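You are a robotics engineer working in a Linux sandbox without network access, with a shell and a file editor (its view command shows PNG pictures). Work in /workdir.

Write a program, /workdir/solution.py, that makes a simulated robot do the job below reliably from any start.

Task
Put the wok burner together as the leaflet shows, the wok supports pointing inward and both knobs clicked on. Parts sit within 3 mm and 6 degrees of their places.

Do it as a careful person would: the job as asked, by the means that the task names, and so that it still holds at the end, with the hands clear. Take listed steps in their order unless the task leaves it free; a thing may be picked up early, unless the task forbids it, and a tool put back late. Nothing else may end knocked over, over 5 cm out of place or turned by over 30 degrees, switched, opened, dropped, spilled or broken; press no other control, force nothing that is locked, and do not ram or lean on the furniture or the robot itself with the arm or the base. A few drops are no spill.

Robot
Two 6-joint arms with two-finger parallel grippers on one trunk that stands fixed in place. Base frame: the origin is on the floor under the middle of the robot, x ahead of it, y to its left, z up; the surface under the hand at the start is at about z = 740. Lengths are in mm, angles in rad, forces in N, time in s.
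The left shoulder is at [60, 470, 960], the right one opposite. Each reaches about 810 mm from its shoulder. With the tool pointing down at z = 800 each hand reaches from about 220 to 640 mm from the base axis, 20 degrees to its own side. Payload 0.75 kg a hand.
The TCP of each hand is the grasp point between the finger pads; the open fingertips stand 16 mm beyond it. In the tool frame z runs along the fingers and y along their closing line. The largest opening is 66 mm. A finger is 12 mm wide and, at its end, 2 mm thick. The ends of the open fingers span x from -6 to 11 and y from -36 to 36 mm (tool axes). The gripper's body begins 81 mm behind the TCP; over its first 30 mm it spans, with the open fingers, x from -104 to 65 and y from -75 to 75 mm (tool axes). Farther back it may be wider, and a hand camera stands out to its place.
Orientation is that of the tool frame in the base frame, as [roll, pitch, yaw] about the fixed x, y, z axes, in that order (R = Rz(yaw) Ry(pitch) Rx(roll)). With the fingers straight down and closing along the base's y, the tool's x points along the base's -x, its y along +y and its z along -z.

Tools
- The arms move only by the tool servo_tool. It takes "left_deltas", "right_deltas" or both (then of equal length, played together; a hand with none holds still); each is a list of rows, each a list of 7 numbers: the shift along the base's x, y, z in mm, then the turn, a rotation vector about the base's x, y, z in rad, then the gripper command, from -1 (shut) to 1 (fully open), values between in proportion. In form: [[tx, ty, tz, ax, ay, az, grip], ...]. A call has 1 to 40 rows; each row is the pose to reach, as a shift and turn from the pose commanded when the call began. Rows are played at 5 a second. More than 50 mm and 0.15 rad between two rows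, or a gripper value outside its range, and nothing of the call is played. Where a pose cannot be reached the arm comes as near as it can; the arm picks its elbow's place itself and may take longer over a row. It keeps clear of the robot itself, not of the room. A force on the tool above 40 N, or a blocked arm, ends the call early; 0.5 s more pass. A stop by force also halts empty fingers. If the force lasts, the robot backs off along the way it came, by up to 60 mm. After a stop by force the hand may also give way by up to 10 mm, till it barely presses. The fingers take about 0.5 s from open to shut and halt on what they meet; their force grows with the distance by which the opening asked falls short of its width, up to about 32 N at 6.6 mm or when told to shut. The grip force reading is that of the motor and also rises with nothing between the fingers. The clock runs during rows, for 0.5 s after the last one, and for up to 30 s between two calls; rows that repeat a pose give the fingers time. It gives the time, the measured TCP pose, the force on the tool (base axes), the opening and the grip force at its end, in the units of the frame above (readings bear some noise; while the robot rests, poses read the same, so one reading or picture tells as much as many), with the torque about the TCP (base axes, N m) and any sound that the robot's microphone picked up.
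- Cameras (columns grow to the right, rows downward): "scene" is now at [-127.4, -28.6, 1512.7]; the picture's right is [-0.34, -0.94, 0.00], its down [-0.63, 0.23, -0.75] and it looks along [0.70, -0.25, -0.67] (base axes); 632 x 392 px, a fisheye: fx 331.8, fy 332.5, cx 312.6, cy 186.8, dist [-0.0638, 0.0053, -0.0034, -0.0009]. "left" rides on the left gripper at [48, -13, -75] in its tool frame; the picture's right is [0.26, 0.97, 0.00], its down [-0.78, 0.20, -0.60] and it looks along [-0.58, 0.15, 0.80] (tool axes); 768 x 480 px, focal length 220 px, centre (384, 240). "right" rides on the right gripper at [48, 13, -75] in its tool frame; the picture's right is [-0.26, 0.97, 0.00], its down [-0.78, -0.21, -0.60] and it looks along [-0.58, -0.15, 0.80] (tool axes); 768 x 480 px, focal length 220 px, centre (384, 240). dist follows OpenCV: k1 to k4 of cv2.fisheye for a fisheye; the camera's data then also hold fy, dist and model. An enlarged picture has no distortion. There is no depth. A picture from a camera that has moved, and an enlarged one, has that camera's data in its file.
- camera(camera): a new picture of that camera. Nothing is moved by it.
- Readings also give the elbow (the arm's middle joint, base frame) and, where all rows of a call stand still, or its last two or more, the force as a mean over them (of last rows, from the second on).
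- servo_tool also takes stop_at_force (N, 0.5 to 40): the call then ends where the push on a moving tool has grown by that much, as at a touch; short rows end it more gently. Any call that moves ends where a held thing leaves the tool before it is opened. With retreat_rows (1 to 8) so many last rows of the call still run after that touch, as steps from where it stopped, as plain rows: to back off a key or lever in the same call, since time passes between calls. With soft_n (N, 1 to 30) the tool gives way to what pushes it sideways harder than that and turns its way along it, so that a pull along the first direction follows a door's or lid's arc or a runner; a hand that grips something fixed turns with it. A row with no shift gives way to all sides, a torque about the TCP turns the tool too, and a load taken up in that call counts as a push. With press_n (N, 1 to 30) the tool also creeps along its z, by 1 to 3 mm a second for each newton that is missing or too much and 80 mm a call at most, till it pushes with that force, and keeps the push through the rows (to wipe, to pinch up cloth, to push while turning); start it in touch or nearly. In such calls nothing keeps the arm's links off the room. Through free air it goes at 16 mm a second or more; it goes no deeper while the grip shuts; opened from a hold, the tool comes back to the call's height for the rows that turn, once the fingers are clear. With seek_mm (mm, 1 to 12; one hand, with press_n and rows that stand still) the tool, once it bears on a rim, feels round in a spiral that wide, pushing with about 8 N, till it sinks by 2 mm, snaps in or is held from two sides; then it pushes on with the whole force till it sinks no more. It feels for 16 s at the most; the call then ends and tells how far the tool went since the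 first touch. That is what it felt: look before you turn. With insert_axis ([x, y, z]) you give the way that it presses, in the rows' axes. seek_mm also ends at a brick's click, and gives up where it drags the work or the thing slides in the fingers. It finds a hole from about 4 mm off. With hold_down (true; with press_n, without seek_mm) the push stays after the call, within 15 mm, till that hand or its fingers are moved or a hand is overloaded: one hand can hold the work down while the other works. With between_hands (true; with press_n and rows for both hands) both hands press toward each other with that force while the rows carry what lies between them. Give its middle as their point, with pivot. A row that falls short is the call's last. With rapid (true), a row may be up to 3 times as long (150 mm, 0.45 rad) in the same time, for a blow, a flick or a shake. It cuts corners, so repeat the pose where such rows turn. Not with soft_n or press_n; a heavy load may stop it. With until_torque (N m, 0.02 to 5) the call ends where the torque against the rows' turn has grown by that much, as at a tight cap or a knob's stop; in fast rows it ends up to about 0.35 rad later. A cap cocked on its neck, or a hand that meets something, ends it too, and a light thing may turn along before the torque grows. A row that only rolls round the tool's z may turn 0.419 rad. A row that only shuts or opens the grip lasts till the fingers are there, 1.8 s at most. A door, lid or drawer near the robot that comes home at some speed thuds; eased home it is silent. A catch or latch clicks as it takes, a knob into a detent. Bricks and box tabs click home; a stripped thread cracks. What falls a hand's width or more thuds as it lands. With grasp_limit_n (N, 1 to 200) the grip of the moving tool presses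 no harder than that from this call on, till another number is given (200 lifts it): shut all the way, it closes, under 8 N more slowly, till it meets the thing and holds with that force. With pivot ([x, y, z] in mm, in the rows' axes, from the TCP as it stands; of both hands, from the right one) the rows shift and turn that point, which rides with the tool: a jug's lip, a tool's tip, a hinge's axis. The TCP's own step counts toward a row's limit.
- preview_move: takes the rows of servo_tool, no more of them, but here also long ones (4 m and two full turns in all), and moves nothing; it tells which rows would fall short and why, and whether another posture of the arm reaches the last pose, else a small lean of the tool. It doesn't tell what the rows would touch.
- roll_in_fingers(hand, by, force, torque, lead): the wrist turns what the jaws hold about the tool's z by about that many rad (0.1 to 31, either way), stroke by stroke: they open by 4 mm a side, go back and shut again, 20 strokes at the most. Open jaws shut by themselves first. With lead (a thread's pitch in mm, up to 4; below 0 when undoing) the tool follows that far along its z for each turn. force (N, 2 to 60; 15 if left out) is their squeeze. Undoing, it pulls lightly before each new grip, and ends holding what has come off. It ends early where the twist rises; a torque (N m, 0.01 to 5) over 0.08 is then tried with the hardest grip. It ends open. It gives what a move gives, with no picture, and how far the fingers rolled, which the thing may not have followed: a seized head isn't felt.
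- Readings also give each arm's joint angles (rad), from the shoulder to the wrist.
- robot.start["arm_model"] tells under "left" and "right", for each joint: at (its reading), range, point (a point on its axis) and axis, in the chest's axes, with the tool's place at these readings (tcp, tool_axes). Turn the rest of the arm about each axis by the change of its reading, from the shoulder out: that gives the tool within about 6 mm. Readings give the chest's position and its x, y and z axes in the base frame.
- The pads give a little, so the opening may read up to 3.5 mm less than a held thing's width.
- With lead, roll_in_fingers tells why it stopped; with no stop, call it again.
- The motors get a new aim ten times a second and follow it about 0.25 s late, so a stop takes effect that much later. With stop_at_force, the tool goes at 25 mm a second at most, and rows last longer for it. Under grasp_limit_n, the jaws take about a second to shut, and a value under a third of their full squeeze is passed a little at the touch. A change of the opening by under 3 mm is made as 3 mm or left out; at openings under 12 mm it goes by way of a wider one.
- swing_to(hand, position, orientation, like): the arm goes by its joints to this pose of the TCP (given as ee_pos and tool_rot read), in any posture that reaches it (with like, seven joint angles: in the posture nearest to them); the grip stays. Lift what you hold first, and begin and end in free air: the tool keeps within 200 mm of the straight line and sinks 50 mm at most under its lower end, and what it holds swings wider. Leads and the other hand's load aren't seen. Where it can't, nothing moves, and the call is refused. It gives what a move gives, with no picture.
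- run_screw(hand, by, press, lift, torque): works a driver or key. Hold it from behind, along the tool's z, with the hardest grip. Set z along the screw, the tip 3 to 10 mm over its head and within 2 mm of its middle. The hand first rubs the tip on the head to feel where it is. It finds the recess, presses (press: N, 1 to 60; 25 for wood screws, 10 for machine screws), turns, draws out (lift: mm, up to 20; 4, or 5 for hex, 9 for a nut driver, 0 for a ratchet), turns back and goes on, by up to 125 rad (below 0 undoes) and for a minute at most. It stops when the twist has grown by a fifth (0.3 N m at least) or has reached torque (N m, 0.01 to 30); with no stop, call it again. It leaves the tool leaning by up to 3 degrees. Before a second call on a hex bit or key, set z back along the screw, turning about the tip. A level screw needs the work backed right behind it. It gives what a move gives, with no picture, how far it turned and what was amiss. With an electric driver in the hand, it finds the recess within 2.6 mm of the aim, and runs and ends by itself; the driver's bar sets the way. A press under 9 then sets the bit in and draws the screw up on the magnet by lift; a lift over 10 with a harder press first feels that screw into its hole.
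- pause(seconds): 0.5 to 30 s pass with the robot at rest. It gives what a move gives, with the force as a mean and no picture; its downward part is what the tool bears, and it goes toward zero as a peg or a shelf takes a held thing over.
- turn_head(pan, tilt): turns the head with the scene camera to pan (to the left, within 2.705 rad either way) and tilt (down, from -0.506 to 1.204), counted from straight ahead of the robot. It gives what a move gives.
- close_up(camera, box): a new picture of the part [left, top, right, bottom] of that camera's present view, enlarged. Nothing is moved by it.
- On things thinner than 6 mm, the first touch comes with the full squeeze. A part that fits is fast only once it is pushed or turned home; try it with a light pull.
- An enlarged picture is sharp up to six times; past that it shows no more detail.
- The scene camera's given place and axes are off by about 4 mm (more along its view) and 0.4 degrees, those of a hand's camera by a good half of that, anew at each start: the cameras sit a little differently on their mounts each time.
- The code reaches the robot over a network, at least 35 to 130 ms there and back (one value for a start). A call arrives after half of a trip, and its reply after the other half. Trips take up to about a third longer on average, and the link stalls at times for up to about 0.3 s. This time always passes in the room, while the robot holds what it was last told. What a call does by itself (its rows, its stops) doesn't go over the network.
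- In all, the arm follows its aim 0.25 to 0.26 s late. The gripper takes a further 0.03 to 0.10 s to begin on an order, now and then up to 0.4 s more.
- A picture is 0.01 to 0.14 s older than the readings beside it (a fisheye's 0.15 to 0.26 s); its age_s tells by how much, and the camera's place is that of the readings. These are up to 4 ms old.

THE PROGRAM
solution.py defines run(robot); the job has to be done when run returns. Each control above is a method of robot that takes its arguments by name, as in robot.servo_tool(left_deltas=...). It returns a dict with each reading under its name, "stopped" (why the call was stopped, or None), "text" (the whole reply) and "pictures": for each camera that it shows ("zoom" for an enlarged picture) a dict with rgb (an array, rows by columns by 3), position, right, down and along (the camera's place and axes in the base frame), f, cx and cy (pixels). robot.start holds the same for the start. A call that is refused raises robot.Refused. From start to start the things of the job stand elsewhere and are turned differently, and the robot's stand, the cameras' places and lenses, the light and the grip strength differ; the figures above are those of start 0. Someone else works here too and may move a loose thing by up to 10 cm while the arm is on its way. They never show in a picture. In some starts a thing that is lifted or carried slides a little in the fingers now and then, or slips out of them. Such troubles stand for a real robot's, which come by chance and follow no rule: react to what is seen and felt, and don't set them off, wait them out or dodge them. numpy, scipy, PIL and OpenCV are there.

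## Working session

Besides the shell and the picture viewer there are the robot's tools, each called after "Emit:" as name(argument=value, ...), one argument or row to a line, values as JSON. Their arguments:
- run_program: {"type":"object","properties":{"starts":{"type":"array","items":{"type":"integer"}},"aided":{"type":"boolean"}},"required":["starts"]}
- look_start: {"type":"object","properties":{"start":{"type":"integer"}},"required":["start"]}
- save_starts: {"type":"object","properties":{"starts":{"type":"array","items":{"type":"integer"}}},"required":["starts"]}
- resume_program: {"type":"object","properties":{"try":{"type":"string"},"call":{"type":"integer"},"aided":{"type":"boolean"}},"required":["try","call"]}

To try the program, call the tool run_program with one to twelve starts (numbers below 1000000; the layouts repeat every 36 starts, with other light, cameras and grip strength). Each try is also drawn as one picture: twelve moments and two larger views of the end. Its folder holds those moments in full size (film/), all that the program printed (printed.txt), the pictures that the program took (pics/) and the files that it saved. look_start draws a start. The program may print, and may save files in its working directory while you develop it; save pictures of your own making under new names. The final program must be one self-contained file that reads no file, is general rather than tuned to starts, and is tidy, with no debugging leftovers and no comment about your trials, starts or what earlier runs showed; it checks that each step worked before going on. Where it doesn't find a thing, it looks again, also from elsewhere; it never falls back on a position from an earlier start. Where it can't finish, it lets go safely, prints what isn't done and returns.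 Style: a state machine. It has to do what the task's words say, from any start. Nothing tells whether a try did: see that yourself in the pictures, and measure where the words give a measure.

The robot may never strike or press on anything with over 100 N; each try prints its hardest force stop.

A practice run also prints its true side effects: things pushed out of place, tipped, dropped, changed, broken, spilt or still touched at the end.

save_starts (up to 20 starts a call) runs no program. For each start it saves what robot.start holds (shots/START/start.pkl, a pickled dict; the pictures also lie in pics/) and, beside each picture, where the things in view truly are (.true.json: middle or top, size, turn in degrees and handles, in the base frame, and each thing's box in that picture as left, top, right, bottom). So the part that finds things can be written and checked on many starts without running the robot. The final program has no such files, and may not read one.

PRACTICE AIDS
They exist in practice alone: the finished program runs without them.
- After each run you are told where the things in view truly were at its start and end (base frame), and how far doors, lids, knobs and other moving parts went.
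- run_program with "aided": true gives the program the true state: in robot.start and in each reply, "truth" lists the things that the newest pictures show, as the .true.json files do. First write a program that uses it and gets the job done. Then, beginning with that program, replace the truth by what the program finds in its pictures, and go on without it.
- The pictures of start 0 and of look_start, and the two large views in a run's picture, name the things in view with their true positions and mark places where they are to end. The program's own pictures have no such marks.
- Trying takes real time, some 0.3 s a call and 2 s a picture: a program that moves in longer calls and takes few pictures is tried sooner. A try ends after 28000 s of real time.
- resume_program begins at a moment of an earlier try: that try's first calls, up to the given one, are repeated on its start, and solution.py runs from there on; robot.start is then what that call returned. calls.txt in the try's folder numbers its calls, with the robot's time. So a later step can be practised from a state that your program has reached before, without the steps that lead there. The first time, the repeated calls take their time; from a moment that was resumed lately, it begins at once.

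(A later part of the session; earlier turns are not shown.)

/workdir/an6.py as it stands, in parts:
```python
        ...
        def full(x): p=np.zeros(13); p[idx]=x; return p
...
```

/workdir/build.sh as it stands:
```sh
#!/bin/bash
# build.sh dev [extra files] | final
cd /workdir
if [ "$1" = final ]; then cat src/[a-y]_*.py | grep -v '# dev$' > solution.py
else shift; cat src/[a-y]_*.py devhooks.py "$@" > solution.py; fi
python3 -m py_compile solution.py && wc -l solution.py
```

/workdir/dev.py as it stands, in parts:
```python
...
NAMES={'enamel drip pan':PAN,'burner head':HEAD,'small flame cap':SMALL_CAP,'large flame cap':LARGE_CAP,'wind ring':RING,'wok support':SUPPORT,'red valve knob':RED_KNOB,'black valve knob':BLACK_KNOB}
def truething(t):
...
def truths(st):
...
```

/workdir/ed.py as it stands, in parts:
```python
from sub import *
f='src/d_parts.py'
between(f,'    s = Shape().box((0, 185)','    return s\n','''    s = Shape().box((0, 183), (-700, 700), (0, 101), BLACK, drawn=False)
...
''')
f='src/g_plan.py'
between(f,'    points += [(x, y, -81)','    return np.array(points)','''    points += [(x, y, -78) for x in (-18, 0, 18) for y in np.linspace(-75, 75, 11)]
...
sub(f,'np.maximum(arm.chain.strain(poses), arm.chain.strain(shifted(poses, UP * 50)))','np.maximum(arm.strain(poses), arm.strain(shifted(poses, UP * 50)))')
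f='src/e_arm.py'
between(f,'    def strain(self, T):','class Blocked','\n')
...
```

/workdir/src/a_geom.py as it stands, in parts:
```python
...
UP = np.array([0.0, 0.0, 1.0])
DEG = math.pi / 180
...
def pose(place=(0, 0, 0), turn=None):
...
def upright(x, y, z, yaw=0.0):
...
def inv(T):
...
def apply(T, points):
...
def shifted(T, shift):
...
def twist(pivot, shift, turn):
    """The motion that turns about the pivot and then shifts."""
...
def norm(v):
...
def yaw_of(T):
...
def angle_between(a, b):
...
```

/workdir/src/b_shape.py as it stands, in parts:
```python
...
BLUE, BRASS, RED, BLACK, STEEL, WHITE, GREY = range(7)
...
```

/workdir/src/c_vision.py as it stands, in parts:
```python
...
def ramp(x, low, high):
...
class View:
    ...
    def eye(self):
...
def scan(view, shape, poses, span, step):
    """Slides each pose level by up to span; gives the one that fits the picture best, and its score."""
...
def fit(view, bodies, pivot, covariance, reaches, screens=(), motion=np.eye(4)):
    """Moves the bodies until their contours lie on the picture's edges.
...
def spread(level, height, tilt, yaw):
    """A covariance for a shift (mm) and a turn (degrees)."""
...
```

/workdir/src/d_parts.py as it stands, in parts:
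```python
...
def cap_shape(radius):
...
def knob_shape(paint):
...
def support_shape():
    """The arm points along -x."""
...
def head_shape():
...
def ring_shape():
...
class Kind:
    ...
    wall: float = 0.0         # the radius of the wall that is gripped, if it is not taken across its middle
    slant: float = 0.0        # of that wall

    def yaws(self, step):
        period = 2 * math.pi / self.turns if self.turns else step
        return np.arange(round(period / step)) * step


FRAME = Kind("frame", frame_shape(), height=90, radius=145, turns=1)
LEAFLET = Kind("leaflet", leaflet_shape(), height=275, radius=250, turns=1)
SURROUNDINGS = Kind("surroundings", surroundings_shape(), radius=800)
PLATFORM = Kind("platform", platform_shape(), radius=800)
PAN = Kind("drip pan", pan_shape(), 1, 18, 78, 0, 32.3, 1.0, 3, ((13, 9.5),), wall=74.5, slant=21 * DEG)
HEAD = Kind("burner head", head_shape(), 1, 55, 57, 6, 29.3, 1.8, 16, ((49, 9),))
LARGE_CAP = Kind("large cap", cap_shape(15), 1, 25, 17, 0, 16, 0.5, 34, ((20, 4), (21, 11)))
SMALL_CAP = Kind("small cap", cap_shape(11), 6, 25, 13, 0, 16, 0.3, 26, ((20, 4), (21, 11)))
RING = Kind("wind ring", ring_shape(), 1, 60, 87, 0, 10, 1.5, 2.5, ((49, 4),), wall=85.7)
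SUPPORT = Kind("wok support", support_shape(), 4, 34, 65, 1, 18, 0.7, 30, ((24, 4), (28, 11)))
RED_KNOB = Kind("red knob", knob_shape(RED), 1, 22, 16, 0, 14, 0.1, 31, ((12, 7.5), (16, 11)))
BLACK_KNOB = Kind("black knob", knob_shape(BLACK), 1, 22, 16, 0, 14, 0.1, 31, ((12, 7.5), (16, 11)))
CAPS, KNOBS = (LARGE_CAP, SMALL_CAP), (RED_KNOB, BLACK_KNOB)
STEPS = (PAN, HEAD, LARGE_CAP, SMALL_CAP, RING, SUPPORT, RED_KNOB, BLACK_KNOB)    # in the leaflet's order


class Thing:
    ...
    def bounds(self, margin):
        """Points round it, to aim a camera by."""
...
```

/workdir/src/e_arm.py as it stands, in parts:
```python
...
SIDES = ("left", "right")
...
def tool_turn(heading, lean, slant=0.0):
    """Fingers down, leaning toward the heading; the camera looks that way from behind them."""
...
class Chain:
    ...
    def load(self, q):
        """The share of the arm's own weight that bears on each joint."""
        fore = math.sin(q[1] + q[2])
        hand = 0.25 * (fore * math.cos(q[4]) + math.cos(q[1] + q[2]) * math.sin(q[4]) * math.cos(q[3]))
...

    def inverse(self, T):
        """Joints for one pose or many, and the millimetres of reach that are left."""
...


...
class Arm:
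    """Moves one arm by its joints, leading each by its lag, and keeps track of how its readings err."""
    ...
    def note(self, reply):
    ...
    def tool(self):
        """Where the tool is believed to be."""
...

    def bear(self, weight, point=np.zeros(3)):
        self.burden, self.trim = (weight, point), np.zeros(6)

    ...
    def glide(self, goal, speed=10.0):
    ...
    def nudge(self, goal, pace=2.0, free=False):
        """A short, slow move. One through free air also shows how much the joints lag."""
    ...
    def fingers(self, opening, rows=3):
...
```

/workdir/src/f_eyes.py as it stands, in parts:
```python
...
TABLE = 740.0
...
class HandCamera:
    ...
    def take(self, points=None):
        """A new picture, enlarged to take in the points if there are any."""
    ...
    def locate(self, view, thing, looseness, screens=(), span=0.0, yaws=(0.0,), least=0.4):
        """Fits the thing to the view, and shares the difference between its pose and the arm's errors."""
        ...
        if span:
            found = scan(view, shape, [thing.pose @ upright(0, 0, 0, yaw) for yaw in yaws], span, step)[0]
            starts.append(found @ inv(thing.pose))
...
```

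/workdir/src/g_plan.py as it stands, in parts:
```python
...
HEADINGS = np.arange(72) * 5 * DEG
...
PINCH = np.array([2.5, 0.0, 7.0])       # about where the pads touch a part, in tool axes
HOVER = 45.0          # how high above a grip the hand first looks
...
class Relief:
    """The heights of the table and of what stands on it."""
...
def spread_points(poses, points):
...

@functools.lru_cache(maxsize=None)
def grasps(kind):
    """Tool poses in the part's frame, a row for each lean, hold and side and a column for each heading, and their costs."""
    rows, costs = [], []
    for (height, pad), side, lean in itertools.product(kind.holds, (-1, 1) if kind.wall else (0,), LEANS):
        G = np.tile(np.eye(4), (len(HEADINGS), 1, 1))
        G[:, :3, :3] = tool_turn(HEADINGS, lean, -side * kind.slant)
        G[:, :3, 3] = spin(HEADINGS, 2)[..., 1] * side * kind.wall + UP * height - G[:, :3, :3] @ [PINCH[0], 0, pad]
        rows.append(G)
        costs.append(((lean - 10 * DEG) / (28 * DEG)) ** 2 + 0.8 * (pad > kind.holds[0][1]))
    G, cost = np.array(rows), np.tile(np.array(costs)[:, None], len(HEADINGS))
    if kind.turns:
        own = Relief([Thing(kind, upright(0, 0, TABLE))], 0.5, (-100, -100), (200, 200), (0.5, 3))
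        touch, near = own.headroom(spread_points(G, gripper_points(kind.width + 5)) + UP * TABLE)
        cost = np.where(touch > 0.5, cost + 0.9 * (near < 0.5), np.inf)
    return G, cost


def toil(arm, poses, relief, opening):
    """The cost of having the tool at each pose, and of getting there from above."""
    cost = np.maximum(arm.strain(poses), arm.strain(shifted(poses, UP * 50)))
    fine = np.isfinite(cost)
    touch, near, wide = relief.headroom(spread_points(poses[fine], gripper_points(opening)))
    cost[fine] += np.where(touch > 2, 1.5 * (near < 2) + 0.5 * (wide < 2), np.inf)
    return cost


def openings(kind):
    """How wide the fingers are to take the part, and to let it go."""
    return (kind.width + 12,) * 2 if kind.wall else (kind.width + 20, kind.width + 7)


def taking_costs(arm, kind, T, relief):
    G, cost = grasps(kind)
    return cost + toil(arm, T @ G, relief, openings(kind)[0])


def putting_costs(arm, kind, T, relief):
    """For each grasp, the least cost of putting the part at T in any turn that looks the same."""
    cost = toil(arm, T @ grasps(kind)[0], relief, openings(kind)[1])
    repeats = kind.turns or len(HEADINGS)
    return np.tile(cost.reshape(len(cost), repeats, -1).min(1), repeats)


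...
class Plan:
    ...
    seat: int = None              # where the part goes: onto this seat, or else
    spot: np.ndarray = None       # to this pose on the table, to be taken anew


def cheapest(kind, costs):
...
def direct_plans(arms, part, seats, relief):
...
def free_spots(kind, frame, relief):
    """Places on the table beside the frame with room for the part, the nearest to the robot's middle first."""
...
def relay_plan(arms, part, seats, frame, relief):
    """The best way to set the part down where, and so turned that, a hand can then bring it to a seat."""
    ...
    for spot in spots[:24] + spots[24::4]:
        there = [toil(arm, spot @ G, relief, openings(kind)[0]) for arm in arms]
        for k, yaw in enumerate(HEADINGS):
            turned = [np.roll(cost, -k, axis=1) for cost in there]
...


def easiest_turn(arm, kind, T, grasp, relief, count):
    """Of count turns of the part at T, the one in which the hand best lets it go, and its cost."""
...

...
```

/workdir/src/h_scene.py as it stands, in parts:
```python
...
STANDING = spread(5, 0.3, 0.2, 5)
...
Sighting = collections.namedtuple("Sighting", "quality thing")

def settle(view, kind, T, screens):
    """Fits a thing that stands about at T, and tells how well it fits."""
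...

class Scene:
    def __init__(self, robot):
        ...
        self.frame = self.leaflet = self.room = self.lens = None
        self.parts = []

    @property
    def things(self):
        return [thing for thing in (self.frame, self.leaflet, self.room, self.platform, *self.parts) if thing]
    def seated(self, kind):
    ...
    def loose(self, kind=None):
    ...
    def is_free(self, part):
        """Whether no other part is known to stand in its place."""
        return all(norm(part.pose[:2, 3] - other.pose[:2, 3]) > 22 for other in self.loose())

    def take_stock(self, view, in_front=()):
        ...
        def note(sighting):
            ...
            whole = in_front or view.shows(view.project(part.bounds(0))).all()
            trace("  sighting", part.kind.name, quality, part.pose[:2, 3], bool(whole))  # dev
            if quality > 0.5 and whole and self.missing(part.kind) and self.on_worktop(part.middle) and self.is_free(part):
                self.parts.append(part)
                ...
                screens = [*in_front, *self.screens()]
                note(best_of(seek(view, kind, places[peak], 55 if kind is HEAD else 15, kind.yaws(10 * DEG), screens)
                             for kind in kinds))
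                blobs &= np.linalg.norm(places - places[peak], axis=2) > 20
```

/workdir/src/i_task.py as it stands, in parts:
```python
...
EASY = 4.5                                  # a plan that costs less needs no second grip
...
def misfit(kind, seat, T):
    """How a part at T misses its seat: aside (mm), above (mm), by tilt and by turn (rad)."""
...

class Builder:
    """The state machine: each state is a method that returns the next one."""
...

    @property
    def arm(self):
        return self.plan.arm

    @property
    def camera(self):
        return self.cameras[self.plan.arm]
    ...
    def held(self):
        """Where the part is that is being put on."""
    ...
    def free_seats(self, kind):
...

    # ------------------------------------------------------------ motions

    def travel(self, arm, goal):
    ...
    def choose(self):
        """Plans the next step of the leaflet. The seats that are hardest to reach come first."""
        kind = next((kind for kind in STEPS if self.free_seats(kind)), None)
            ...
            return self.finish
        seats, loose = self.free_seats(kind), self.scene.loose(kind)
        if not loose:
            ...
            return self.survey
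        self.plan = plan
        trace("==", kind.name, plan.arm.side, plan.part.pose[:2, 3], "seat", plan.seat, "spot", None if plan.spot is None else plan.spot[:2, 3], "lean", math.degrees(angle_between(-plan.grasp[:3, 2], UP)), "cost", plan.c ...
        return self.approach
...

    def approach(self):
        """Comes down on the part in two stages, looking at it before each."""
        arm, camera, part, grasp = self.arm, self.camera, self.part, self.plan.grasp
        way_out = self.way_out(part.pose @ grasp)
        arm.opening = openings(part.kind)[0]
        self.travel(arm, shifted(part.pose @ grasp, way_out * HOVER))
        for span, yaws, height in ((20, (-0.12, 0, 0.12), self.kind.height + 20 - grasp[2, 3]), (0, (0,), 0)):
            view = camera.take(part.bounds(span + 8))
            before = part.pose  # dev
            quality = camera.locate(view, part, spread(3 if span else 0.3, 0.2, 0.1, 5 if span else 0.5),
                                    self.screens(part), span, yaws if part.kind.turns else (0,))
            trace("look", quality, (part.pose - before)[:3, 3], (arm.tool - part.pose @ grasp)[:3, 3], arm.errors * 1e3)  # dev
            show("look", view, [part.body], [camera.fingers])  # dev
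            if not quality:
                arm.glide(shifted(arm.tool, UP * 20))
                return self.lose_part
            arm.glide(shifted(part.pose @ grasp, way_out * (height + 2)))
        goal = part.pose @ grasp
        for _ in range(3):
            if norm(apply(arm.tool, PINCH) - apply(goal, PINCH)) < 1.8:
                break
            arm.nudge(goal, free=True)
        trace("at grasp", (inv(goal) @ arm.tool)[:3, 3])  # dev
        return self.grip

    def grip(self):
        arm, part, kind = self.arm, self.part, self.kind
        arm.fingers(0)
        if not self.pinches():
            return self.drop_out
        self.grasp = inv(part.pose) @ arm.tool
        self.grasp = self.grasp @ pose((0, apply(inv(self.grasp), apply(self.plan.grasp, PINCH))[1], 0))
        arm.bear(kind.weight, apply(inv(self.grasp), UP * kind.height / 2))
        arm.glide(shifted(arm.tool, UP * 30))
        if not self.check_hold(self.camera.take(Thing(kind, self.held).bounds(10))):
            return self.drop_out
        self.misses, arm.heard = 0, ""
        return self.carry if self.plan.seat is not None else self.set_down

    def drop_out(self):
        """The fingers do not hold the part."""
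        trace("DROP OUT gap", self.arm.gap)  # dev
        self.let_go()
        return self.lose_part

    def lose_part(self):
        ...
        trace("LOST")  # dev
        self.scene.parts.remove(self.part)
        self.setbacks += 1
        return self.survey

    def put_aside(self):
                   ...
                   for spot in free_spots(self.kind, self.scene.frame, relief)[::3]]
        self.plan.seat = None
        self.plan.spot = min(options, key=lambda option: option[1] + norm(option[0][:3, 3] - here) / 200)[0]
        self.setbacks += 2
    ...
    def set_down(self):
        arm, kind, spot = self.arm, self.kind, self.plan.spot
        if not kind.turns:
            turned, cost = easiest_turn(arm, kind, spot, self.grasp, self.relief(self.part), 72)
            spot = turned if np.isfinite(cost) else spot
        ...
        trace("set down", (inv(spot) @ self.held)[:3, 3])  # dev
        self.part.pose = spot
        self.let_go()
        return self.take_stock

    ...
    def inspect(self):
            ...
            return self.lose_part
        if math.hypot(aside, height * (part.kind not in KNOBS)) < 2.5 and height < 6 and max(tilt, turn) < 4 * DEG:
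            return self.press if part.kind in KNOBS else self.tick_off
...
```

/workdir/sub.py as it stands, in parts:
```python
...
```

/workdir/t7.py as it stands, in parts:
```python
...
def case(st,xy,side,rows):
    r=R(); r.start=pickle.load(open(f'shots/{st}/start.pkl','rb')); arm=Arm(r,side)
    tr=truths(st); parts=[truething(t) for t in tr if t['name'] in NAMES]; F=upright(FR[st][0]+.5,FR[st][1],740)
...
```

View /workdir/v/m.png

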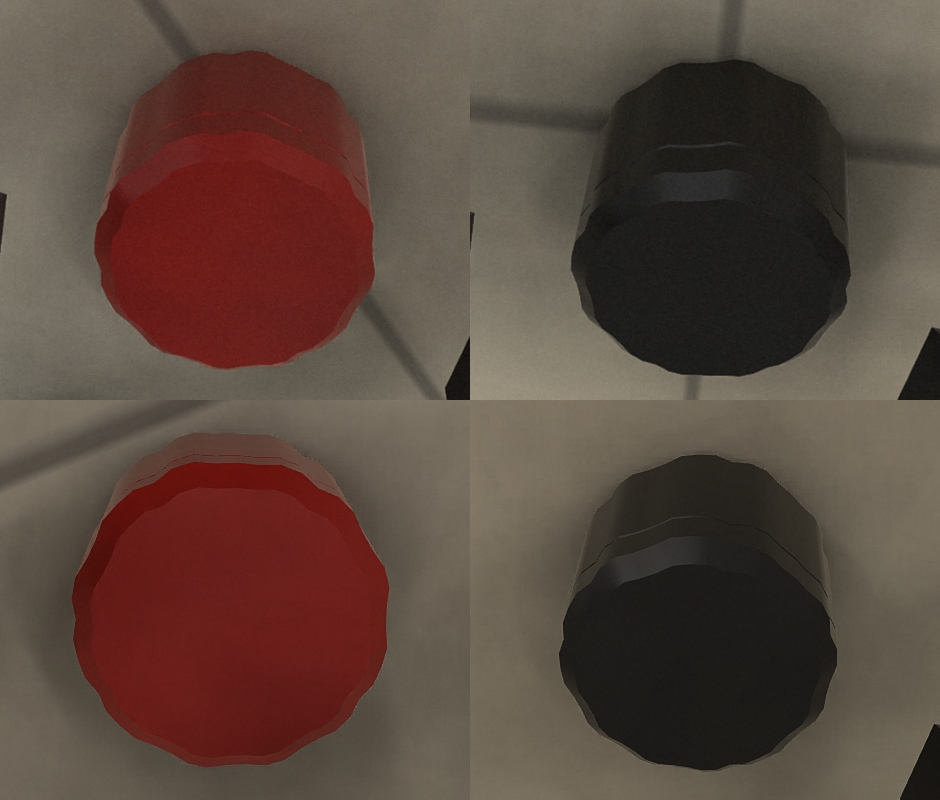

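```bash
cd /workdir; python3 - <<'EOF'
from sub import *
# ---- parts
f='src/d_parts.py'
between(f,'    slant: float = 0.0        # of that wall','FRAME = Kind','''    slant: float = 0.0        # of that wall
    tumbles: tuple = ()       # how it may come to lie after a fall: degrees about x, then about y
    axes: tuple = (0, 180)    # the headings (degrees) at which it is then gripped

    def yaws(self, step):
        period = 2 * math.pi / self.turns if self.turns else step
        return np.arange(round(period / step)) * step

    def heights(self, T):
        """Its lowest and its highest point at a pose."""
        z = apply(T, self.shape.edges[:, :3])[:, 2]
        return z.min(), z.max()

    @functools.cached_property
    def rests(self):
        """The poses in which it can lie on a level surface, with its middle over the origin. The first is upright."""
        turns = Rotation.from_euler("xy", [(0, 0), *self.tumbles], degrees=True).as_matrix()
        poses = [pose(turn=R) @ pose(-UP * self.height / 2) for R in turns]
        return [shifted(T, -UP * self.heights(T)[0]) for T in poses]


''')
between(f,'HEAD = Kind','CAPS, KNOBS','''HEAD = Kind("burner head", head_shape(), 1, 55, 57, 6, 29.3, 1.8, 16, ((49, 9),), tumbles=((39.6, 0),), axes=(90, 270))
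LARGE_CAP = Kind("large cap", cap_shape(15), 1, 25, 17, 0, 16, 0.5, 34, ((20, 4), (21, 11)), tumbles=((0, 83), (0, 180)))
SMALL_CAP = Kind("small cap", cap_shape(11), 6, 25, 13, 0, 16, 0.3, 26, ((20, 4), (21, 11)), tumbles=((0, 83), (0, 180)))
RING = Kind("wind ring", ring_shape(), 1, 60, 87, 0, 10, 1.5, 2.5, ((49, 4),), wall=85.7)
SUPPORT = Kind("wok support", support_shape(), 4, 34, 65, 1, 18, 0.7, 30, ((24, 4), (28, 11)),
               tumbles=((0, -23), (90, -10), (-90, -10), (180, 0)), axes=(0, 180, 80, 100, 260, 280))
RED_KNOB, BLACK_KNOB = (Kind(name, knob_shape(paint), 1, 22, 16, 0, 14, 0.1, 31, ((12, 7.5), (16, 11)), tumbles=((0, 90), (0, 180)))
                        for name, paint in (("red knob", RED), ("black knob", BLACK)))
''')
sub(f,'''    @property
    def body(self):''','''    @property
    def stands(self):
        return self.pose[2, 2] > 0.98

    @property
    def body(self):''')
# ---- arm: effort
f='src/e_arm.py'
between(f,'        fore = math.sin(q[1] + q[2])','    def inverse','''        _, shoulder, elbow, roll, bend, _ = np.moveaxis(q, -1, 0)
        fore = np.sin(shoulder + elbow) * (1 + 0.25 * np.cos(bend)) + 0.25 * np.cos(shoulder + elbow) * np.sin(bend) * np.cos(roll)
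        return np.multiply.outer(np.sin(shoulder + self.crook), [0, 1, 0, 0, 0, 0]) + np.multiply.outer(fore, [0, 0.6, 1, 0, 0, 0])

''')
sub(f,'''    def bear(self''','''    def overload(self, T, weight):
        """A cost that grows as the shoulder nears the most that it can lift."""
        reach = np.linalg.norm(T[..., :2, 3] - self.chain.shoulder[:2], axis=-1)
        return 12 * ramp(self.chain.load(self.chain.inverse(T)[0])[..., 1] + weight * reach / 3000, 1.70, 1.92) ** 2

    def bear(self''')
# ---- eyes
f='src/f_eyes.py'
sub(f,'[thing.pose @ upright(0, 0, 0, yaw) for yaw in yaws]','[twist(thing.middle, 0, UP * yaw) @ thing.pose for yaw in yaws]')
# ---- plan
f='src/g_plan.py'
sub(f,'''    return cost + toil(arm, T @ G, relief, openings(kind)[0])''','''    return cost + toil(arm, T @ G, relief, openings(kind)[0]) + arm.overload(T @ G, kind.weight)''')
sub(f,'''    cost = toil(arm, T @ grasps(kind)[0], relief, openings(kind)[1])
''','''    poses = T @ grasps(kind)[0]
    cost = toil(arm, poses, relief, openings(kind)[1]) + 0.2 * arm.overload(poses, kind.weight)
''')
sub(f,'''    spot: np.ndarray = None       # to this pose on the table, to be taken anew
''','''    spot: np.ndarray = None       # to this pose on the table, to be taken anew
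    landing: np.ndarray = None    # the pose into which it tips from there, if it is being stood up
''')
sub(f,'''        there = [toil(arm, spot @ G, relief, openings(kind)[0]) for arm in arms]
''','''        there = [taking_costs(arm, kind, spot, relief) - np.minimum(own, 99) for arm in arms]
''')
sub(f,'def easiest_turn','''@functools.lru_cache(maxsize=None)
def odd_grasps(kind):
    """Fingertip grasps for a part that lies askew: a row for each heading and end, a column for each lean all round."""
    ends = (kind.holds[-1][0] - 1,) if kind is HEAD else (kind.holds[-1][0] - 1, 9)
    G = np.tile(np.eye(4), (len(kind.axes) * len(ends), len(HEADINGS), 1, 1))
    for row, (heading, height) in zip(G, itertools.product(kind.axes, ends)):
        row[:, :3, :3] = tool_turn(heading * DEG, HEADINGS)
        row[:, :3, 3] = UP * height - row[:, :3, :3] @ [PINCH[0], 0, 10]
    x, y, z = np.moveaxis(spread_points(np.linalg.inv(G), kind.shape.edges[:, :3]), -1, 0)
    share = np.minimum((16 - z) / 61, 1)
    beside = np.maximum(np.maximum(-0.8 - 12.7 * share - x, x - 8.6 - 13.1 * share), z - 16)
    swept = (np.abs(y) > kind.width / 2 + 1) & (np.abs(y) < openings(kind)[0] / 2 + 3 + 22 * share)
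    room = np.where(swept | (z < -60), beside, 10).min(-1)
    beyond = np.abs(G[..., 2, 3] + 16 * G[..., 2, 2] - kind.height / 2) > kind.height / 2 - 4
    return G, np.where(room > 1, 3 * ramp(room, 5, 1) + 3 * beyond, np.inf)


def odd_costs(arm, kind, poses, relief):
    """For each pose of the part, the cost of each odd grasp. The fingers have to close level."""
    G, costs = odd_grasps(kind)[0], []
    for batch in np.array_split(poses, len(poses) // 24 + 1):
        tools = batch[:, None, None] @ G
        level = (np.abs(tools[..., 2, 1]) < 0.06) & (tools[..., 2, 2] < -0.48)
        costs.append(np.full(level.shape, np.inf))
        costs[-1][level] = (toil(arm, tools[level], relief, openings(kind)[0]) + arm.overload(tools[level], kind.weight)
                            + 3 * (1 + tools[level][:, 2, 2]))
    return np.concatenate(costs)


def righting_plan(arms, part, frame, relief):
    """The first of at most three moves that stand a fallen part up. Each may leave it to tip the last bit by itself."""
    kind, (G, own) = part.kind, odd_grasps(part.kind)
    spots = free_spots(kind, frame, relief)
    places = np.array([spot @ upright(0, 0, 0, yaw) @ rest for rest in kind.rests
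                       for spot in spots[::len(spots) // 12 + 1] for yaw in HEADINGS[::4]])
    slacks = np.arange(-1, 2) if kind is HEAD else np.arange(-5, 6)
    there = [odd_costs(arm, kind, places, relief) for arm in arms]
    left = np.where(places[:, 2, 2] > 0.98, 0.0, np.inf)
    for _ in range(3):
        putting = [cost + left[:, None, None] for cost in there]
        onward = [np.array([np.roll(cost.min(0), -k, 1) + own + 0.12 * k * k + 4 for k in slacks]) for cost in putting]
        left = np.min([left] + [(cost + after.min(0)).min((1, 2)) for cost, after in zip(there, onward)], 0)
    count = kind.turns or len(HEADINGS)
    spins = np.array([upright(0, 0, 0, k * 2 * math.pi / count) for k in range(count)])
    totals = np.array([odd_costs(arm, kind, part.pose @ spins, relief)[:, None] + after for arm, after in zip(arms, onward)])
    a, turn, slack, row, lean = np.unravel_index(totals.argmin(), totals.shape)
    last = (lean + slacks[slack]) % len(HEADINGS)
    landing, grasp = places[putting[a][:, row, last].argmin()], spins[turn] @ G[row, lean]
    spot = landing @ G[row, last] @ inv(grasp)
    return Plan(float(totals.min()), arms[a], part, grasp, None, shifted(spot, UP * (TABLE - kind.heights(spot)[0])),
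                landing @ inv(spins[turn]))


def easiest_turn''')
# ---- scene
f='src/h_scene.py'
between(f,'def settle(','class Scene','''def settle(view, kind, T, screens, covariance=STANDING):
    """Fits a thing that lies about at T, and tells how well it fits."""
    thing = Thing(kind, T)
    match = fit(view, [thing.body], thing.middle, covariance, (8, 4, 2.5, 1.5), screens)
    shift = (apply(match.motion, thing.middle) - thing.middle) * [1, 1, 0]
    thing.pose = twist(thing.middle, shift, UP * yaw_of(match.motion)) @ T
    return Sighting(match.quality * min(match.count / 25, 1), thing)


def seek(view, kind, place, span, yaws, screens, rest=np.eye(4), covariance=STANDING):
    """The best sighting of a kind of thing within span of a place."""
    poses = [upright(*place[:2], TABLE, yaw) @ rest for yaw in yaws]
    return settle(view, kind, scan(view, kind.shape, poses, span, max(3, span / 12))[0], screens, covariance)


def best_of(sightings):
    return max(sightings, key=lambda sighting: sighting.quality)


def recognise(view, kind, place, span, rests, screens, covariance=STANDING):
    """The best sighting of a kind of thing near a place, in any of the rests and at any turn."""
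    sightings = []
    for rest in rests:
        yaws = kind.yaws(10 * DEG) if abs(rest[2, 2]) > 0.98 else HEADINGS[::2]
        for group in np.array_split(yaws, len(yaws) // 12 + 1):
            sightings.append(seek(view, kind, place, span, group, screens, rest, covariance))
    return best_of(sightings)


''')
sub(f,'''        self.parts = []

''','''        self.parts = []
        self.fallen = set()               # the kinds of which a part may have fallen over

''')
sub(f,'''            if quality > 0.5 and whole and''','''            clear = quality > (0.4 if part.kind.shape.faint else 0.6)
            if clear and whole and''')
sub(f,'''                note(best_of(seek(view, kind, places[peak], 55 if kind is HEAD else 15, kind.yaws(10 * DEG), screens)
                             for kind in kinds))''','''                note(best_of(recognise(view, kind, places[peak], 55 if kind is HEAD else 15,
                                       kind.rests if kind in self.fallen else kind.rests[:1], screens) for kind in kinds))''')
sub(f,'''part.kind.name, quality, part.pose[:2, 3], bool(whole))''','''part.kind.name, quality, part.middle, part.pose[2, :3], bool(whole))''')
sub(f,'norm(part.pose[:2, 3] - other.pose[:2, 3]) > 22','norm(part.middle - other.middle) > 22')
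# ---- task
f='src/i_task.py'
between(f,'''        seats, loose = self.free_seats(kind), self.scene.loose(kind)''','''        self.plan = plan
''','''        loose = self.scene.loose(kind)
        fallen = [part for part in loose if not part.stands]
        plans = [righting_plan(self.arms, part, self.scene.frame, self.relief(part)) for part in fallen[:1]]
        if not any(np.isfinite(plan.cost) for plan in plans):
            plans = self.seating_plans(kind, [part for part in loose if part.stands])
        plan = min(plans, key=lambda plan: plan.cost, default=None)
        if plan is None or not np.isfinite(plan.cost):
            trace("NO PLAN", kind.name)  # dev
            self.setbacks += 3
            return self.survey
''')
sub(f,'''        """Plans the next step of the leaflet. The seats that are hardest to reach come first."""''','''        """Plans the next step of the leaflet."""''')
sub(f,'''    # ------------------------------------------------------------ motions
''','''    def seating_plans(self, kind, parts):
        """The best direct plan for the seat that is hardest to reach and, if that is hard, plans with a second grip."""
        seats, reliefs = self.free_seats(kind), {part: self.relief(part) for part in parts}
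        direct = sorted((plan for part in parts for plan in direct_plans(self.arms, part, seats, reliefs[part])),
                        key=lambda plan: -plan.cost)
        bests = {plan.seat: plan for plan in direct}.values()
        easy = [plan for plan in bests if plan.cost < EASY]
        if easy:
            return [max(easy, key=lambda plan: plan.cost)]
        relays = [relay_plan(self.arms, part, seats, self.scene.frame, reliefs[part]) for part in parts]
        return [*bests, *(dataclasses.replace(plan, cost=plan.cost + 2 + self.setbacks) for plan in relays)]

    # ------------------------------------------------------------ motions
''')
between(f,'    def approach(self):','    def grip(self):','''    def approach(self):
        """Brings the hand over the part, and makes sure that the part lies as it was believed to."""
        arm, camera, part, kind = self.arm, self.camera, self.part, self.kind
        goal = part.pose @ self.plan.grasp
        arm.opening = openings(kind)[0]
        self.travel(arm, shifted(goal, self.way_out(goal) * HOVER))
        view, believed = camera.take(part.bounds(28)), part.pose
        looseness = spread(3, 0.2, 0.1, 5) if part.stands else spread(4, 1, 3, 10)
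        if kind.tumbles and kind.heights(believed)[0] < TABLE + 5:
            screens, covariance = [camera.fingers, *self.screens(part)], spread(5, 3, 1.5, 5)
            same = settle(view, kind, scan(view, kind.shape, [believed], 20, 2.5)[0], screens, covariance)
            other = recognise(view, kind, part.middle, 20, kind.rests, screens, covariance)
            trace("recognise", same.quality, other.quality, other.thing.pose[2, :3], turned_from(kind, believed, other.thing.pose) / DEG)  # dev
            if other.quality > max(0.55, same.quality + 0.04) and turned_from(kind, believed, other.thing.pose) > 12 * DEG:
                show("other", view, [other.thing.body], [camera.fingers])  # dev
                part.pose = other.thing.pose
                self.setbacks += 0.5
                return self.choose
        quality = camera.locate(view, part, looseness, self.screens(part), 20, (-0.12, 0, 0.12) if kind.turns else (0,), 0.5)
        trace("look", quality, (part.pose - believed)[:3, 3], (arm.tool - part.pose @ self.plan.grasp)[:3, 3], arm.errors * 1e3)  # dev
        show("look", view, [part.body], [camera.fingers])  # dev
        return self.descend if quality else self.lose_part

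    def descend(self):
        """Comes down to just above the part, looks again, and goes on till the fingers are round it."""
        arm, camera, part = self.arm, self.camera, self.part
        goal = part.pose @ self.plan.grasp
        way_out = self.way_out(goal)
        arm.glide(shifted(goal, way_out * min(part.kind.heights(part.pose)[1] + 22 - goal[2, 3], HOVER)))
        view = camera.take(part.bounds(8))
        before = part.pose  # dev
        quality = camera.locate(view, part, spread(0.3, 0.2, 0.1, 0.5) if part.stands else spread(0.5, 0.5, 1, 2), self.screens(part))
        trace("look", quality, (part.pose - before)[:3, 3], (arm.tool - part.pose @ self.plan.grasp)[:3, 3], arm.errors * 1e3)  # dev
        show("look", view, [part.body], [camera.fingers])  # dev
        if not quality:
            arm.glide(shifted(arm.tool, UP * 20))
            return self.lose_part
        goal = part.pose @ self.plan.grasp
        arm.glide(shifted(goal, way_out * 2))
        for _ in range(3):
            if norm(apply(arm.tool, PINCH) - apply(goal, PINCH)) < (1.8 if part.stands else 1.2):
                break
            arm.nudge(goal, free=True)
        trace("at grasp", (inv(goal) @ arm.tool)[:3, 3])  # dev
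        return self.grip

''')
sub(f,'''        arm.glide(shifted(arm.tool, UP * 30))
        if not self.check_hold(self.camera.take(Thing(kind, self.held).bounds(10))):
            return self.drop_out
        self.misses, arm.heard = 0, ""
''','''        self.misses, arm.heard = 0, ""
        arm.glide(shifted(arm.tool, UP * 18), 6.0)
        if self.held[2, 3] < part.pose[2, 3] + 5:
            return self.give_back
        arm.glide(shifted(arm.tool, UP * 14))
        if not self.check_hold(self.camera.take(Thing(kind, self.held).bounds(10))):
            return self.drop_out
''')
sub(f,'''    def drop_out(self):''','''    def give_back(self):
        """The arm cannot lift the part from here."""
        trace("GIVE BACK")  # dev
        self.arm.shunned.append(self.arm.joints)
        self.arm.nudge(shifted(self.part.pose, -UP * 2) @ self.grasp)
        self.let_go()
        self.setbacks += 1
        return self.choose

    def drop_out(self):''')
sub(f,'''        self.scene.parts.remove(self.part)
''','''        self.scene.parts.remove(self.part)
        self.scene.fallen.add(self.kind)
''')
sub(f,'''        self.plan.seat = None
''','''        self.plan.seat = self.plan.landing = None
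''')
sub(f,'''        if not kind.turns:
            turned''','''        if not kind.turns and self.plan.landing is None:
            turned''')
sub(f,'''        self.part.pose = spot
        self.let_go()
''','''        self.part.pose = spot if self.plan.landing is None else self.plan.landing
        self.setbacks += 0.5
        self.let_go()
''')
sub(f,'''        if math.hypot(aside, height * (part.kind not in KNOBS)) < 2.5 and height < 6 and max(tilt, turn) < 4 * DEG:''','''        if aside < 2.7 and height < 5 and max(tilt, turn) < 4 * DEG:''')
sub(f,'''class Builder:''','''def turned_from(kind, A, B):
    """By what angle a part at B is turned from one at A, as far as its symmetry lets that be seen."""
    return max(misfit(kind, A, B)[2:])


class Builder:''')
EOF
./build.sh dev; cat > t12.py <<'EOF'
# righting planner on random fallen poses
from dev import *
import dev
dev.trace=lambda *a:None
st=int(sys.argv[1]); s=pickle.load(open(f'shots/{st}/start.pkl','rb'))
class R: start=s
arms=[Arm(R,k) for k in SIDES]
tr=truths(st); parts=[truething(t) for t in tr if t['name'] in NAMES]
fr=[t for t in tr if t['name']=='burner frame'][0]; frame=Thing(FRAME,upright(fr['centre'][0]+16,fr['centre'][1],740))
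fixed=[frame,Thing(SURROUNDINGS,frame.pose),Thing(PLATFORM,upright(0,0,740)),Thing(LEAFLET,frame.pose@pose((240,0,0)))]
rng=np.random.default_rng(st)
for kind in (HEAD,SMALL_CAP,SUPPORT,RED_KNOB):
    rest=[p for p in parts if STEPS.index(p.kind)>=STEPS.index(kind)]
    for r in kind.rests[1:]:
      for rep in range(2):
        c=[p for p in rest if p.kind is kind]; p0=c[rng.integers(len(c))]
        p=Thing(kind,upright(*p0.pose[:2,3],740,rng.uniform(0,6.3))@r); relief=Relief(fixed+[q for q in rest if q is not p0]); out=''
        t0=time.time()
        for k in range(4):
            pl=righting_plan(arms,p,frame,relief)
            lean=lambda T:np.degrees(np.arctan2(-T[2,0],-T[2,2]))
            out+=' | %.1f %s pick %.0f put %.0f slack %.0f at %s'%(pl.cost,pl.arm.side,lean(p.pose@pl.grasp),lean(pl.spot@pl.grasp),angle_between(pl.spot[:3,2],pl.landing[:3,2])/DEG,pl.landing[:2,3].round())
            if not np.isfinite(pl.cost): break
            p.pose=pl.landing
            if p.stands: break
        print(kind.name,r[2,:3].round(1),p0.pose[:2,3].round(),out,'%.0fs'%(time.time()-t0))
EOF
python3 t12.py 1
```

```text
1999 solution.pyTraceback (most recent call last):
  File "/workdir/t12.py", line 9, in <module>
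    fr=[t for t in tr if t['name']=='burner frame'][0]; frame=Thing(FRAME,upright(fr['centre'][0]+16,fr['centre'][1],740))
       ~~~~~~~~~~~~~~~~~~~~~~~~~~~~~~~~~~~~~~~~~~~~^^^
IndexError: list index out of range
```

```bash
cd /workdir; head -20 t5.py; python3 - <<'EOF'
from sub import *
between('t12.py',"fr=[t","fixed=","""SP={0:(456,-95),6:(456,-95),7:(456,-95),10:(456,-95),1:(406,-145),2:(406,-145),17:(406,-145),18:(406,-145),3:(506,-45),11:(506,-45),4:(406,-45),14:(406,-45),19:(406,-45),5:(406,-95),8:(456,5),12:(456,5),9:(506,5),13:(506,-95),16:(506,-95),15:(456,-145)}
frame=Thing(FRAME,upright(*SP[st],740))
""")
EOF
python3 t12.py 1
```

```text
from dev import *
FR={0:(456,-95),1:(406,-145),2:(406,-145),3:(506,-45),4:(406,-45),5:(406,-95),6:(456,-95),7:(456,-95),8:(456,5),9:(506,5),10:(456,-95),11:(506,-45),12:(456,5),13:(506,-95),14:(406,-45),15:(456,-145),16:(506,-95),17:(406,-145),18:(406,-145),19:(406,-45)}
class R: pass
for st in map(int,sys.argv[1:]):
    r=R(); r.start=pickle.load(open(f'shots/{st}/start.pkl','rb')); arms=[Arm(r,s) for s in SIDES]; t0=time.time()
    tr=truths(st); parts=[truething(t) for t in tr if t['name'] in NAMES]; F=upright(FR[st][0]+.5,FR[st][1],740)
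    fixed=[Thing(FRAME,F),Thing(LEAFLET,F@upright(260,0,0)),Thing(SURROUNDINGS,F),Thing(PLATFORM,upright(0,0,740))]
    H=F@upright(0,0,28,math.pi/2)
    line=[]
    for kind in STEPS:
        seats=seats_of(kind,F,H)
        while True:
            opts=[]
            for p in parts:
                if p.kind is kind and p.seat is None:
                    rel=Relief(fixed+[q for q in parts if q is not p])
                    for a in arms:
                        tk=taking_costs(a,kind,p.pose,rel)
                        for i,S in enumerate(seats):
                            if any(q.kind is kind and q.seat==i for q in parts): continue
burner head [0.  0.6 0.8] [270.  51.]  | 6.0 left pick 15 put -25 slack 0 at [301. 135.] 1s
burner head [0.  0.6 0.8] [270.  51.]  | 5.8 right pick 15 put -25 slack 0 at [ 441. -530.] 1s
small cap [-1.   0.   0.1] [ 233. -201.]  | 7.5 right pick -13 put 60 slack 10 at [ 546. -425.] 3s
small cap [-1.   0.   0.1] [ 233. -201.]  | inf left pick -83 put -25 slack 25 at [301. 100.] 3s
small cap [-0.  0. -1.] [ 260. -457.]  | 12.8 right pick -45 put 47 slack 5 at [ 544. -448.] | 5.9 right pick -38 put 40 slack 5 at [266. 170.] 7s
small cap [-0.  0. -1.] [ 394. -366.]  | 12.8 right pick -45 put 47 slack 5 at [ 474. -413.] | 5.9 right pick -38 put 40 slack 5 at [266. 170.] 7s
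wok support [0.4 0.  0.9] [395. 265.]  | 4.3 left pick 3 put -20 slack 0 at [406. 135.] 10s
wok support [0.4 0.  0.9] [395. 265.]  | 4.3 left pick 8 put -15 slack 0 at [301.  65.] 10s
wok support [0.2 1.  0. ] [601. 298.]  | inf left pick 90 put -25 slack 25 at [336. 135.] 9s
wok support [0.2 1.  0. ] [395. 265.]  | inf left pick 90 put -25 slack 25 at [336. 135.] 10s
wok support [ 0.2 -1.   0. ] [ 255. -505.]  | inf left pick 90 put -25 slack 25 at [336. 135.] 10s
wok support [ 0.2 -1.   0. ] [ 278. -629.]  | inf left pick 90 put -25 slack 25 at [336. 135.] 10s
wok support [ 0.  0. -1.] [ 278. -629.]  | inf left pick -180 put -25 slack 25 at [336. 135.] 10s
wok support [ 0.  0. -1.] [ 278. -629.]  | inf left pick -180 put -25 slack 25 at [336. 135.] 10s
red knob [-1.  0.  0.] [455. 314.]  | 6.5 left pick -45 put 40 slack 5 at [546. 205.] 4s
red knob [-1.  0.  0.] [455. 314.]  | 6.7 left pick 40 put -45 slack 5 at [336. 240.] 4s
red knob [-0.  0. -1.] [455. 314.]  | 12.8 left pick -40 put 45 slack 5 at [414. 142.] | 6.3 right pick 40 put -45 slack 5 at [ 371. -390.] 7s
red knob [-0.  0. -1.] [455. 314.]  | 12.8 left pick -45 put 40 slack 5 at [414. 142.] | 6.3 right pick 40 put -45 slack 5 at [ 371. -390.] 7s
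```

```bash
cd /workdir; python3 - <<'EOF'
from sub import *
f='src/g_plan.py'
between(f,"        level = (np.abs(tools","    return np.concatenate(costs)","""        lean = np.arctan2(-tools[..., 2, 0], -tools[..., 2, 2])
        level = (np.abs(tools[..., 2, 1]) < 0.06) & (lean > -38 * DEG) & (lean < 57 * DEG)
        costs.append(np.full(level.shape, np.inf))
        costs[-1][level] = (toil(arm, tools[level], relief, openings(kind)[0]) + arm.overload(tools[level], kind.weight)
                            + ((lean[level] - 8 * DEG) / (30 * DEG)) ** 2)
""")
sub(f,"there = [odd_costs(arm, kind, places, relief) for arm in arms]","there = [odd_costs(arm, kind, shifted(places, UP * 5), relief) for arm in arms]")
sub(f,"0.12 * k * k","0.08 * k * k")
EOF
python3 - <<'EOF'
from dev import *
np.set_printoptions(precision=0,linewidth=250)
for k in (SUPPORT,SMALL_CAP,RED_KNOB,HEAD):
    G,own=odd_grasps(k)
    for r,(h,e) in enumerate(itertools.product(k.axes,(0,1) if k is not HEAD else (0,))):
        print(k.name[:8],'%3d'%h,e,''.join('.' if not np.isfinite(c) else '%d'%round(c) for c in np.roll(own[r],36)))
EOF
python3 t12.py 1 | cut -c1-220
```

```text
wok supp   0 0 333333330000000000000000000000000000000000000000000000033333333333333333
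wok supp   0 1 000000000000000000000000333333333333333300000000000000000000000000000000
wok supp 180 0 333333330000000000000000000000000000000000000000000000033333333333333333
wok supp 180 1 000000000000000000000000333333333333333300000000000000000000000000000000
wok supp  80 0 ........................................................................
wok supp  80 1 00001112222111111111223............................321000000000111110000
wok supp 100 0 ........................................................................
wok supp 100 1 0010011122221111112...........................32110000000000000001111000
wok supp 260 0 ........................................................................
wok supp 260 1 0010011122221111112...........................32110000000000000001111000
wok supp 280 0 ........................................................................
wok supp 280 1 00001112222111111111223............................321000000000111110000
small ca   0 0 333333333333000000000000000000000000000000000000000033333333333333333333
small ca   0 1 000000000000000000000000333333333333333300000000000000000000000000000000
small ca 180 0 333333333333000000000000000000000000000000000000000033333333333333333333
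small ca 180 1 000000000000000000000000333333333333333300000000000000000000000000000000
red knob   0 0 333333330000000000000000000000000000000000000000000000033333333333333333
red knob   0 1 000000000000000000000000333333333333333300000000000000000000000000000000
red knob 180 0 333333330000000000000000000000000000000000000000000000033333333333333333
red knob 180 1 000000000000000000000000333333333333333300000000000000000000000000000000
burner h  90 0 .........................1122221211111222233333.........................
burner h 270 0 .........................1122221211111222233333.........................
burner head [0.  0.6 0.8] [270.  51.]  | 6.6 left pick 15 put -20 slack 5 at [301. 135.] 1s
burner head [0.  0.6 0.8] [270.  51.]  | 6.5 right pick 15 put -20 slack 5 at [ 441. -530.] 1s
small cap [-1.   0.   0.1] [ 233. -201.]  | 9.0 right pick -13 put 50 slack 20 at [ 546. -110.] 3s
small cap [-1.   0.   0.1] [ 233. -201.]  | inf left pick -83 put -25 slack 25 at [301. 100.] 3s
small cap [-0.  0. -1.] [ 260. -457.]  | 17.0 right pick -35 put 47 slack 15 at [ 544. -448.] | 7.7 right pick -28 put 40 slack 15 at [266. 170.] 5s
small cap [-0.  0. -1.] [ 394. -366.]  | 17.1 right pick -35 put 47 slack 15 at [ 474. -413.] | 7.7 right pick -28 put 40 slack 15 at [266. 170.] 6s
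wok support [0.4 0.  0.9] [395. 265.]  | 4.6 left pick 8 put -10 slack 5 at [301.  65.] 8s
wok support [0.4 0.  0.9] [395. 265.]  | 4.6 left pick 13 put -5 slack 5 at [301.  65.] 8s
wok support [0.2 1.  0. ] [601. 298.]  | 12.0 left pick -10 put 55 slack 25 at [511. 135.] 8s
wok support [0.2 1.  0. ] [395. 265.]  | 10.1 left pick -15 put 55 slack 20 at [476. 135.] 8s
wok support [ 0.2 -1.   0. ] [ 255. -505.]  | 15.1 right pick 15 put 10 slack 5 at [ 529. -463.] | 9.1 right pick -15 put 55 slack 20 at [ 546. -460.] 16s
wok support [ 0.2 -1.   0. ] [ 278. -629.]  | 14.9 right pick -5 put -0 slack 5 at [ 447. -476.] | 9.5 right pick -20 put 50 slack 20 at [336. 135.] 16s
wok support [ 0.  0. -1.] [ 278. -629.]  | 19.3 right pick -10 put 55 slack 25 at [ 482. -371.] | 9.4 right pick -20 put 50 slack 20 at [336. 135.] 16s
wok support [ 0.  0. -1.] [ 278. -629.]  | 18.5 right pick -35 put 40 slack 15 at [321. 126.] | 9.3 left pick -15 put 55 slack 20 at [511. 135.] 16s
red knob [-1.  0.  0.] [455. 314.]  | 8.6 left pick -35 put 40 slack 15 at [546. 205.] 2s
red knob [-1.  0.  0.] [455. 314.]  | 8.9 left pick -30 put 45 slack 15 at [546. 205.] 2s
red knob [-0.  0. -1.] [455. 314.]  | 17.0 left pick -30 put 45 slack 15 at [414. 142.] | 8.5 right pick 40 put -35 slack 15 at [ 441. -460.] 5s
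red knob [-0.  0. -1.] [455. 314.]  | 17.0 left pick -30 put 45 slack 15 at [414. 142.] | 8.5 right pick 40 put -35 slack 15 at [ 441. -460.] 3s
```

```bash
cd /workdir; python3 - <<'EOF'
from sub import *
sub('src/g_plan.py',"left = np.where(places[:, 2, 2] > 0.98, 0.0, np.inf)","left = np.where(places[:, 2, 2] > 0.98, np.linalg.norm(places[:, :3, 3] - part.middle, axis=1) / 400, np.inf)")
EOF
cat > exp4.py <<'EOF'
# tumble experiment: lets each part fall once, tilted
_ST = int(os.getcwd().rsplit('start', 1)[1].split('_')[0].split('/')[0]) if 'start' in os.getcwd() else -1
_MODE = {0: 's', 3: 's', 4: 'k', 7: 'k', 14: 'k', 2: 'c', 5: 'c'}.get(_ST)
_rng = np.random.default_rng(_ST + 7); _drops = collections.Counter()
if _MODE:
    STEPS = {'s': (SUPPORT,), 'k': KNOBS, 'c': (PAN, HEAD, LARGE_CAP, SMALL_CAP)}[_MODE]
    _carry, _tick = Builder.carry, Builder.tick_off
    def carry(self):
        kind, arm = self.kind, self.arm
        if kind is PAN or _drops[kind] > len(self.scene.seated(kind)) * (kind not in KNOBS) + (kind in KNOBS):
            return _carry(self)
        _drops[kind] += 1
        axis = arm.tool[:3, 1] if kind is not SUPPORT else self.held[:3, 0]
        up = shifted(arm.tool, UP * (35 if kind is not HEAD else 0))
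        opts = [twist(up[:3, 3], 0, axis * a * DEG) @ up for a in ((-45, 45) if kind is not HEAD else (-30, 30))]
        goal = min(opts, key=lambda T: float(toil(arm, T[None], self.relief(self.part), 40)[0]))
        arm.glide(up); arm.glide(goal, 25)
        trace("TUMBLE", self.held[:3, 3], self.held[2, :3])
        arm.fingers(kind.width + 25)
        return self.drop_out
    def tick_off(self):
        r = _tick(self)
        return self.finish if len(self.scene.seated(SMALL_CAP)) >= 3 else r
    Builder.carry, Builder.tick_off = carry, tick_off
EOF
./build.sh dev exp4.py; ls runs/018_start1
```

```text
2024 solution.py
calls.txt
film
film.png
log.pkl
pics
printed.txt
solution.py
trace.txt
v
```

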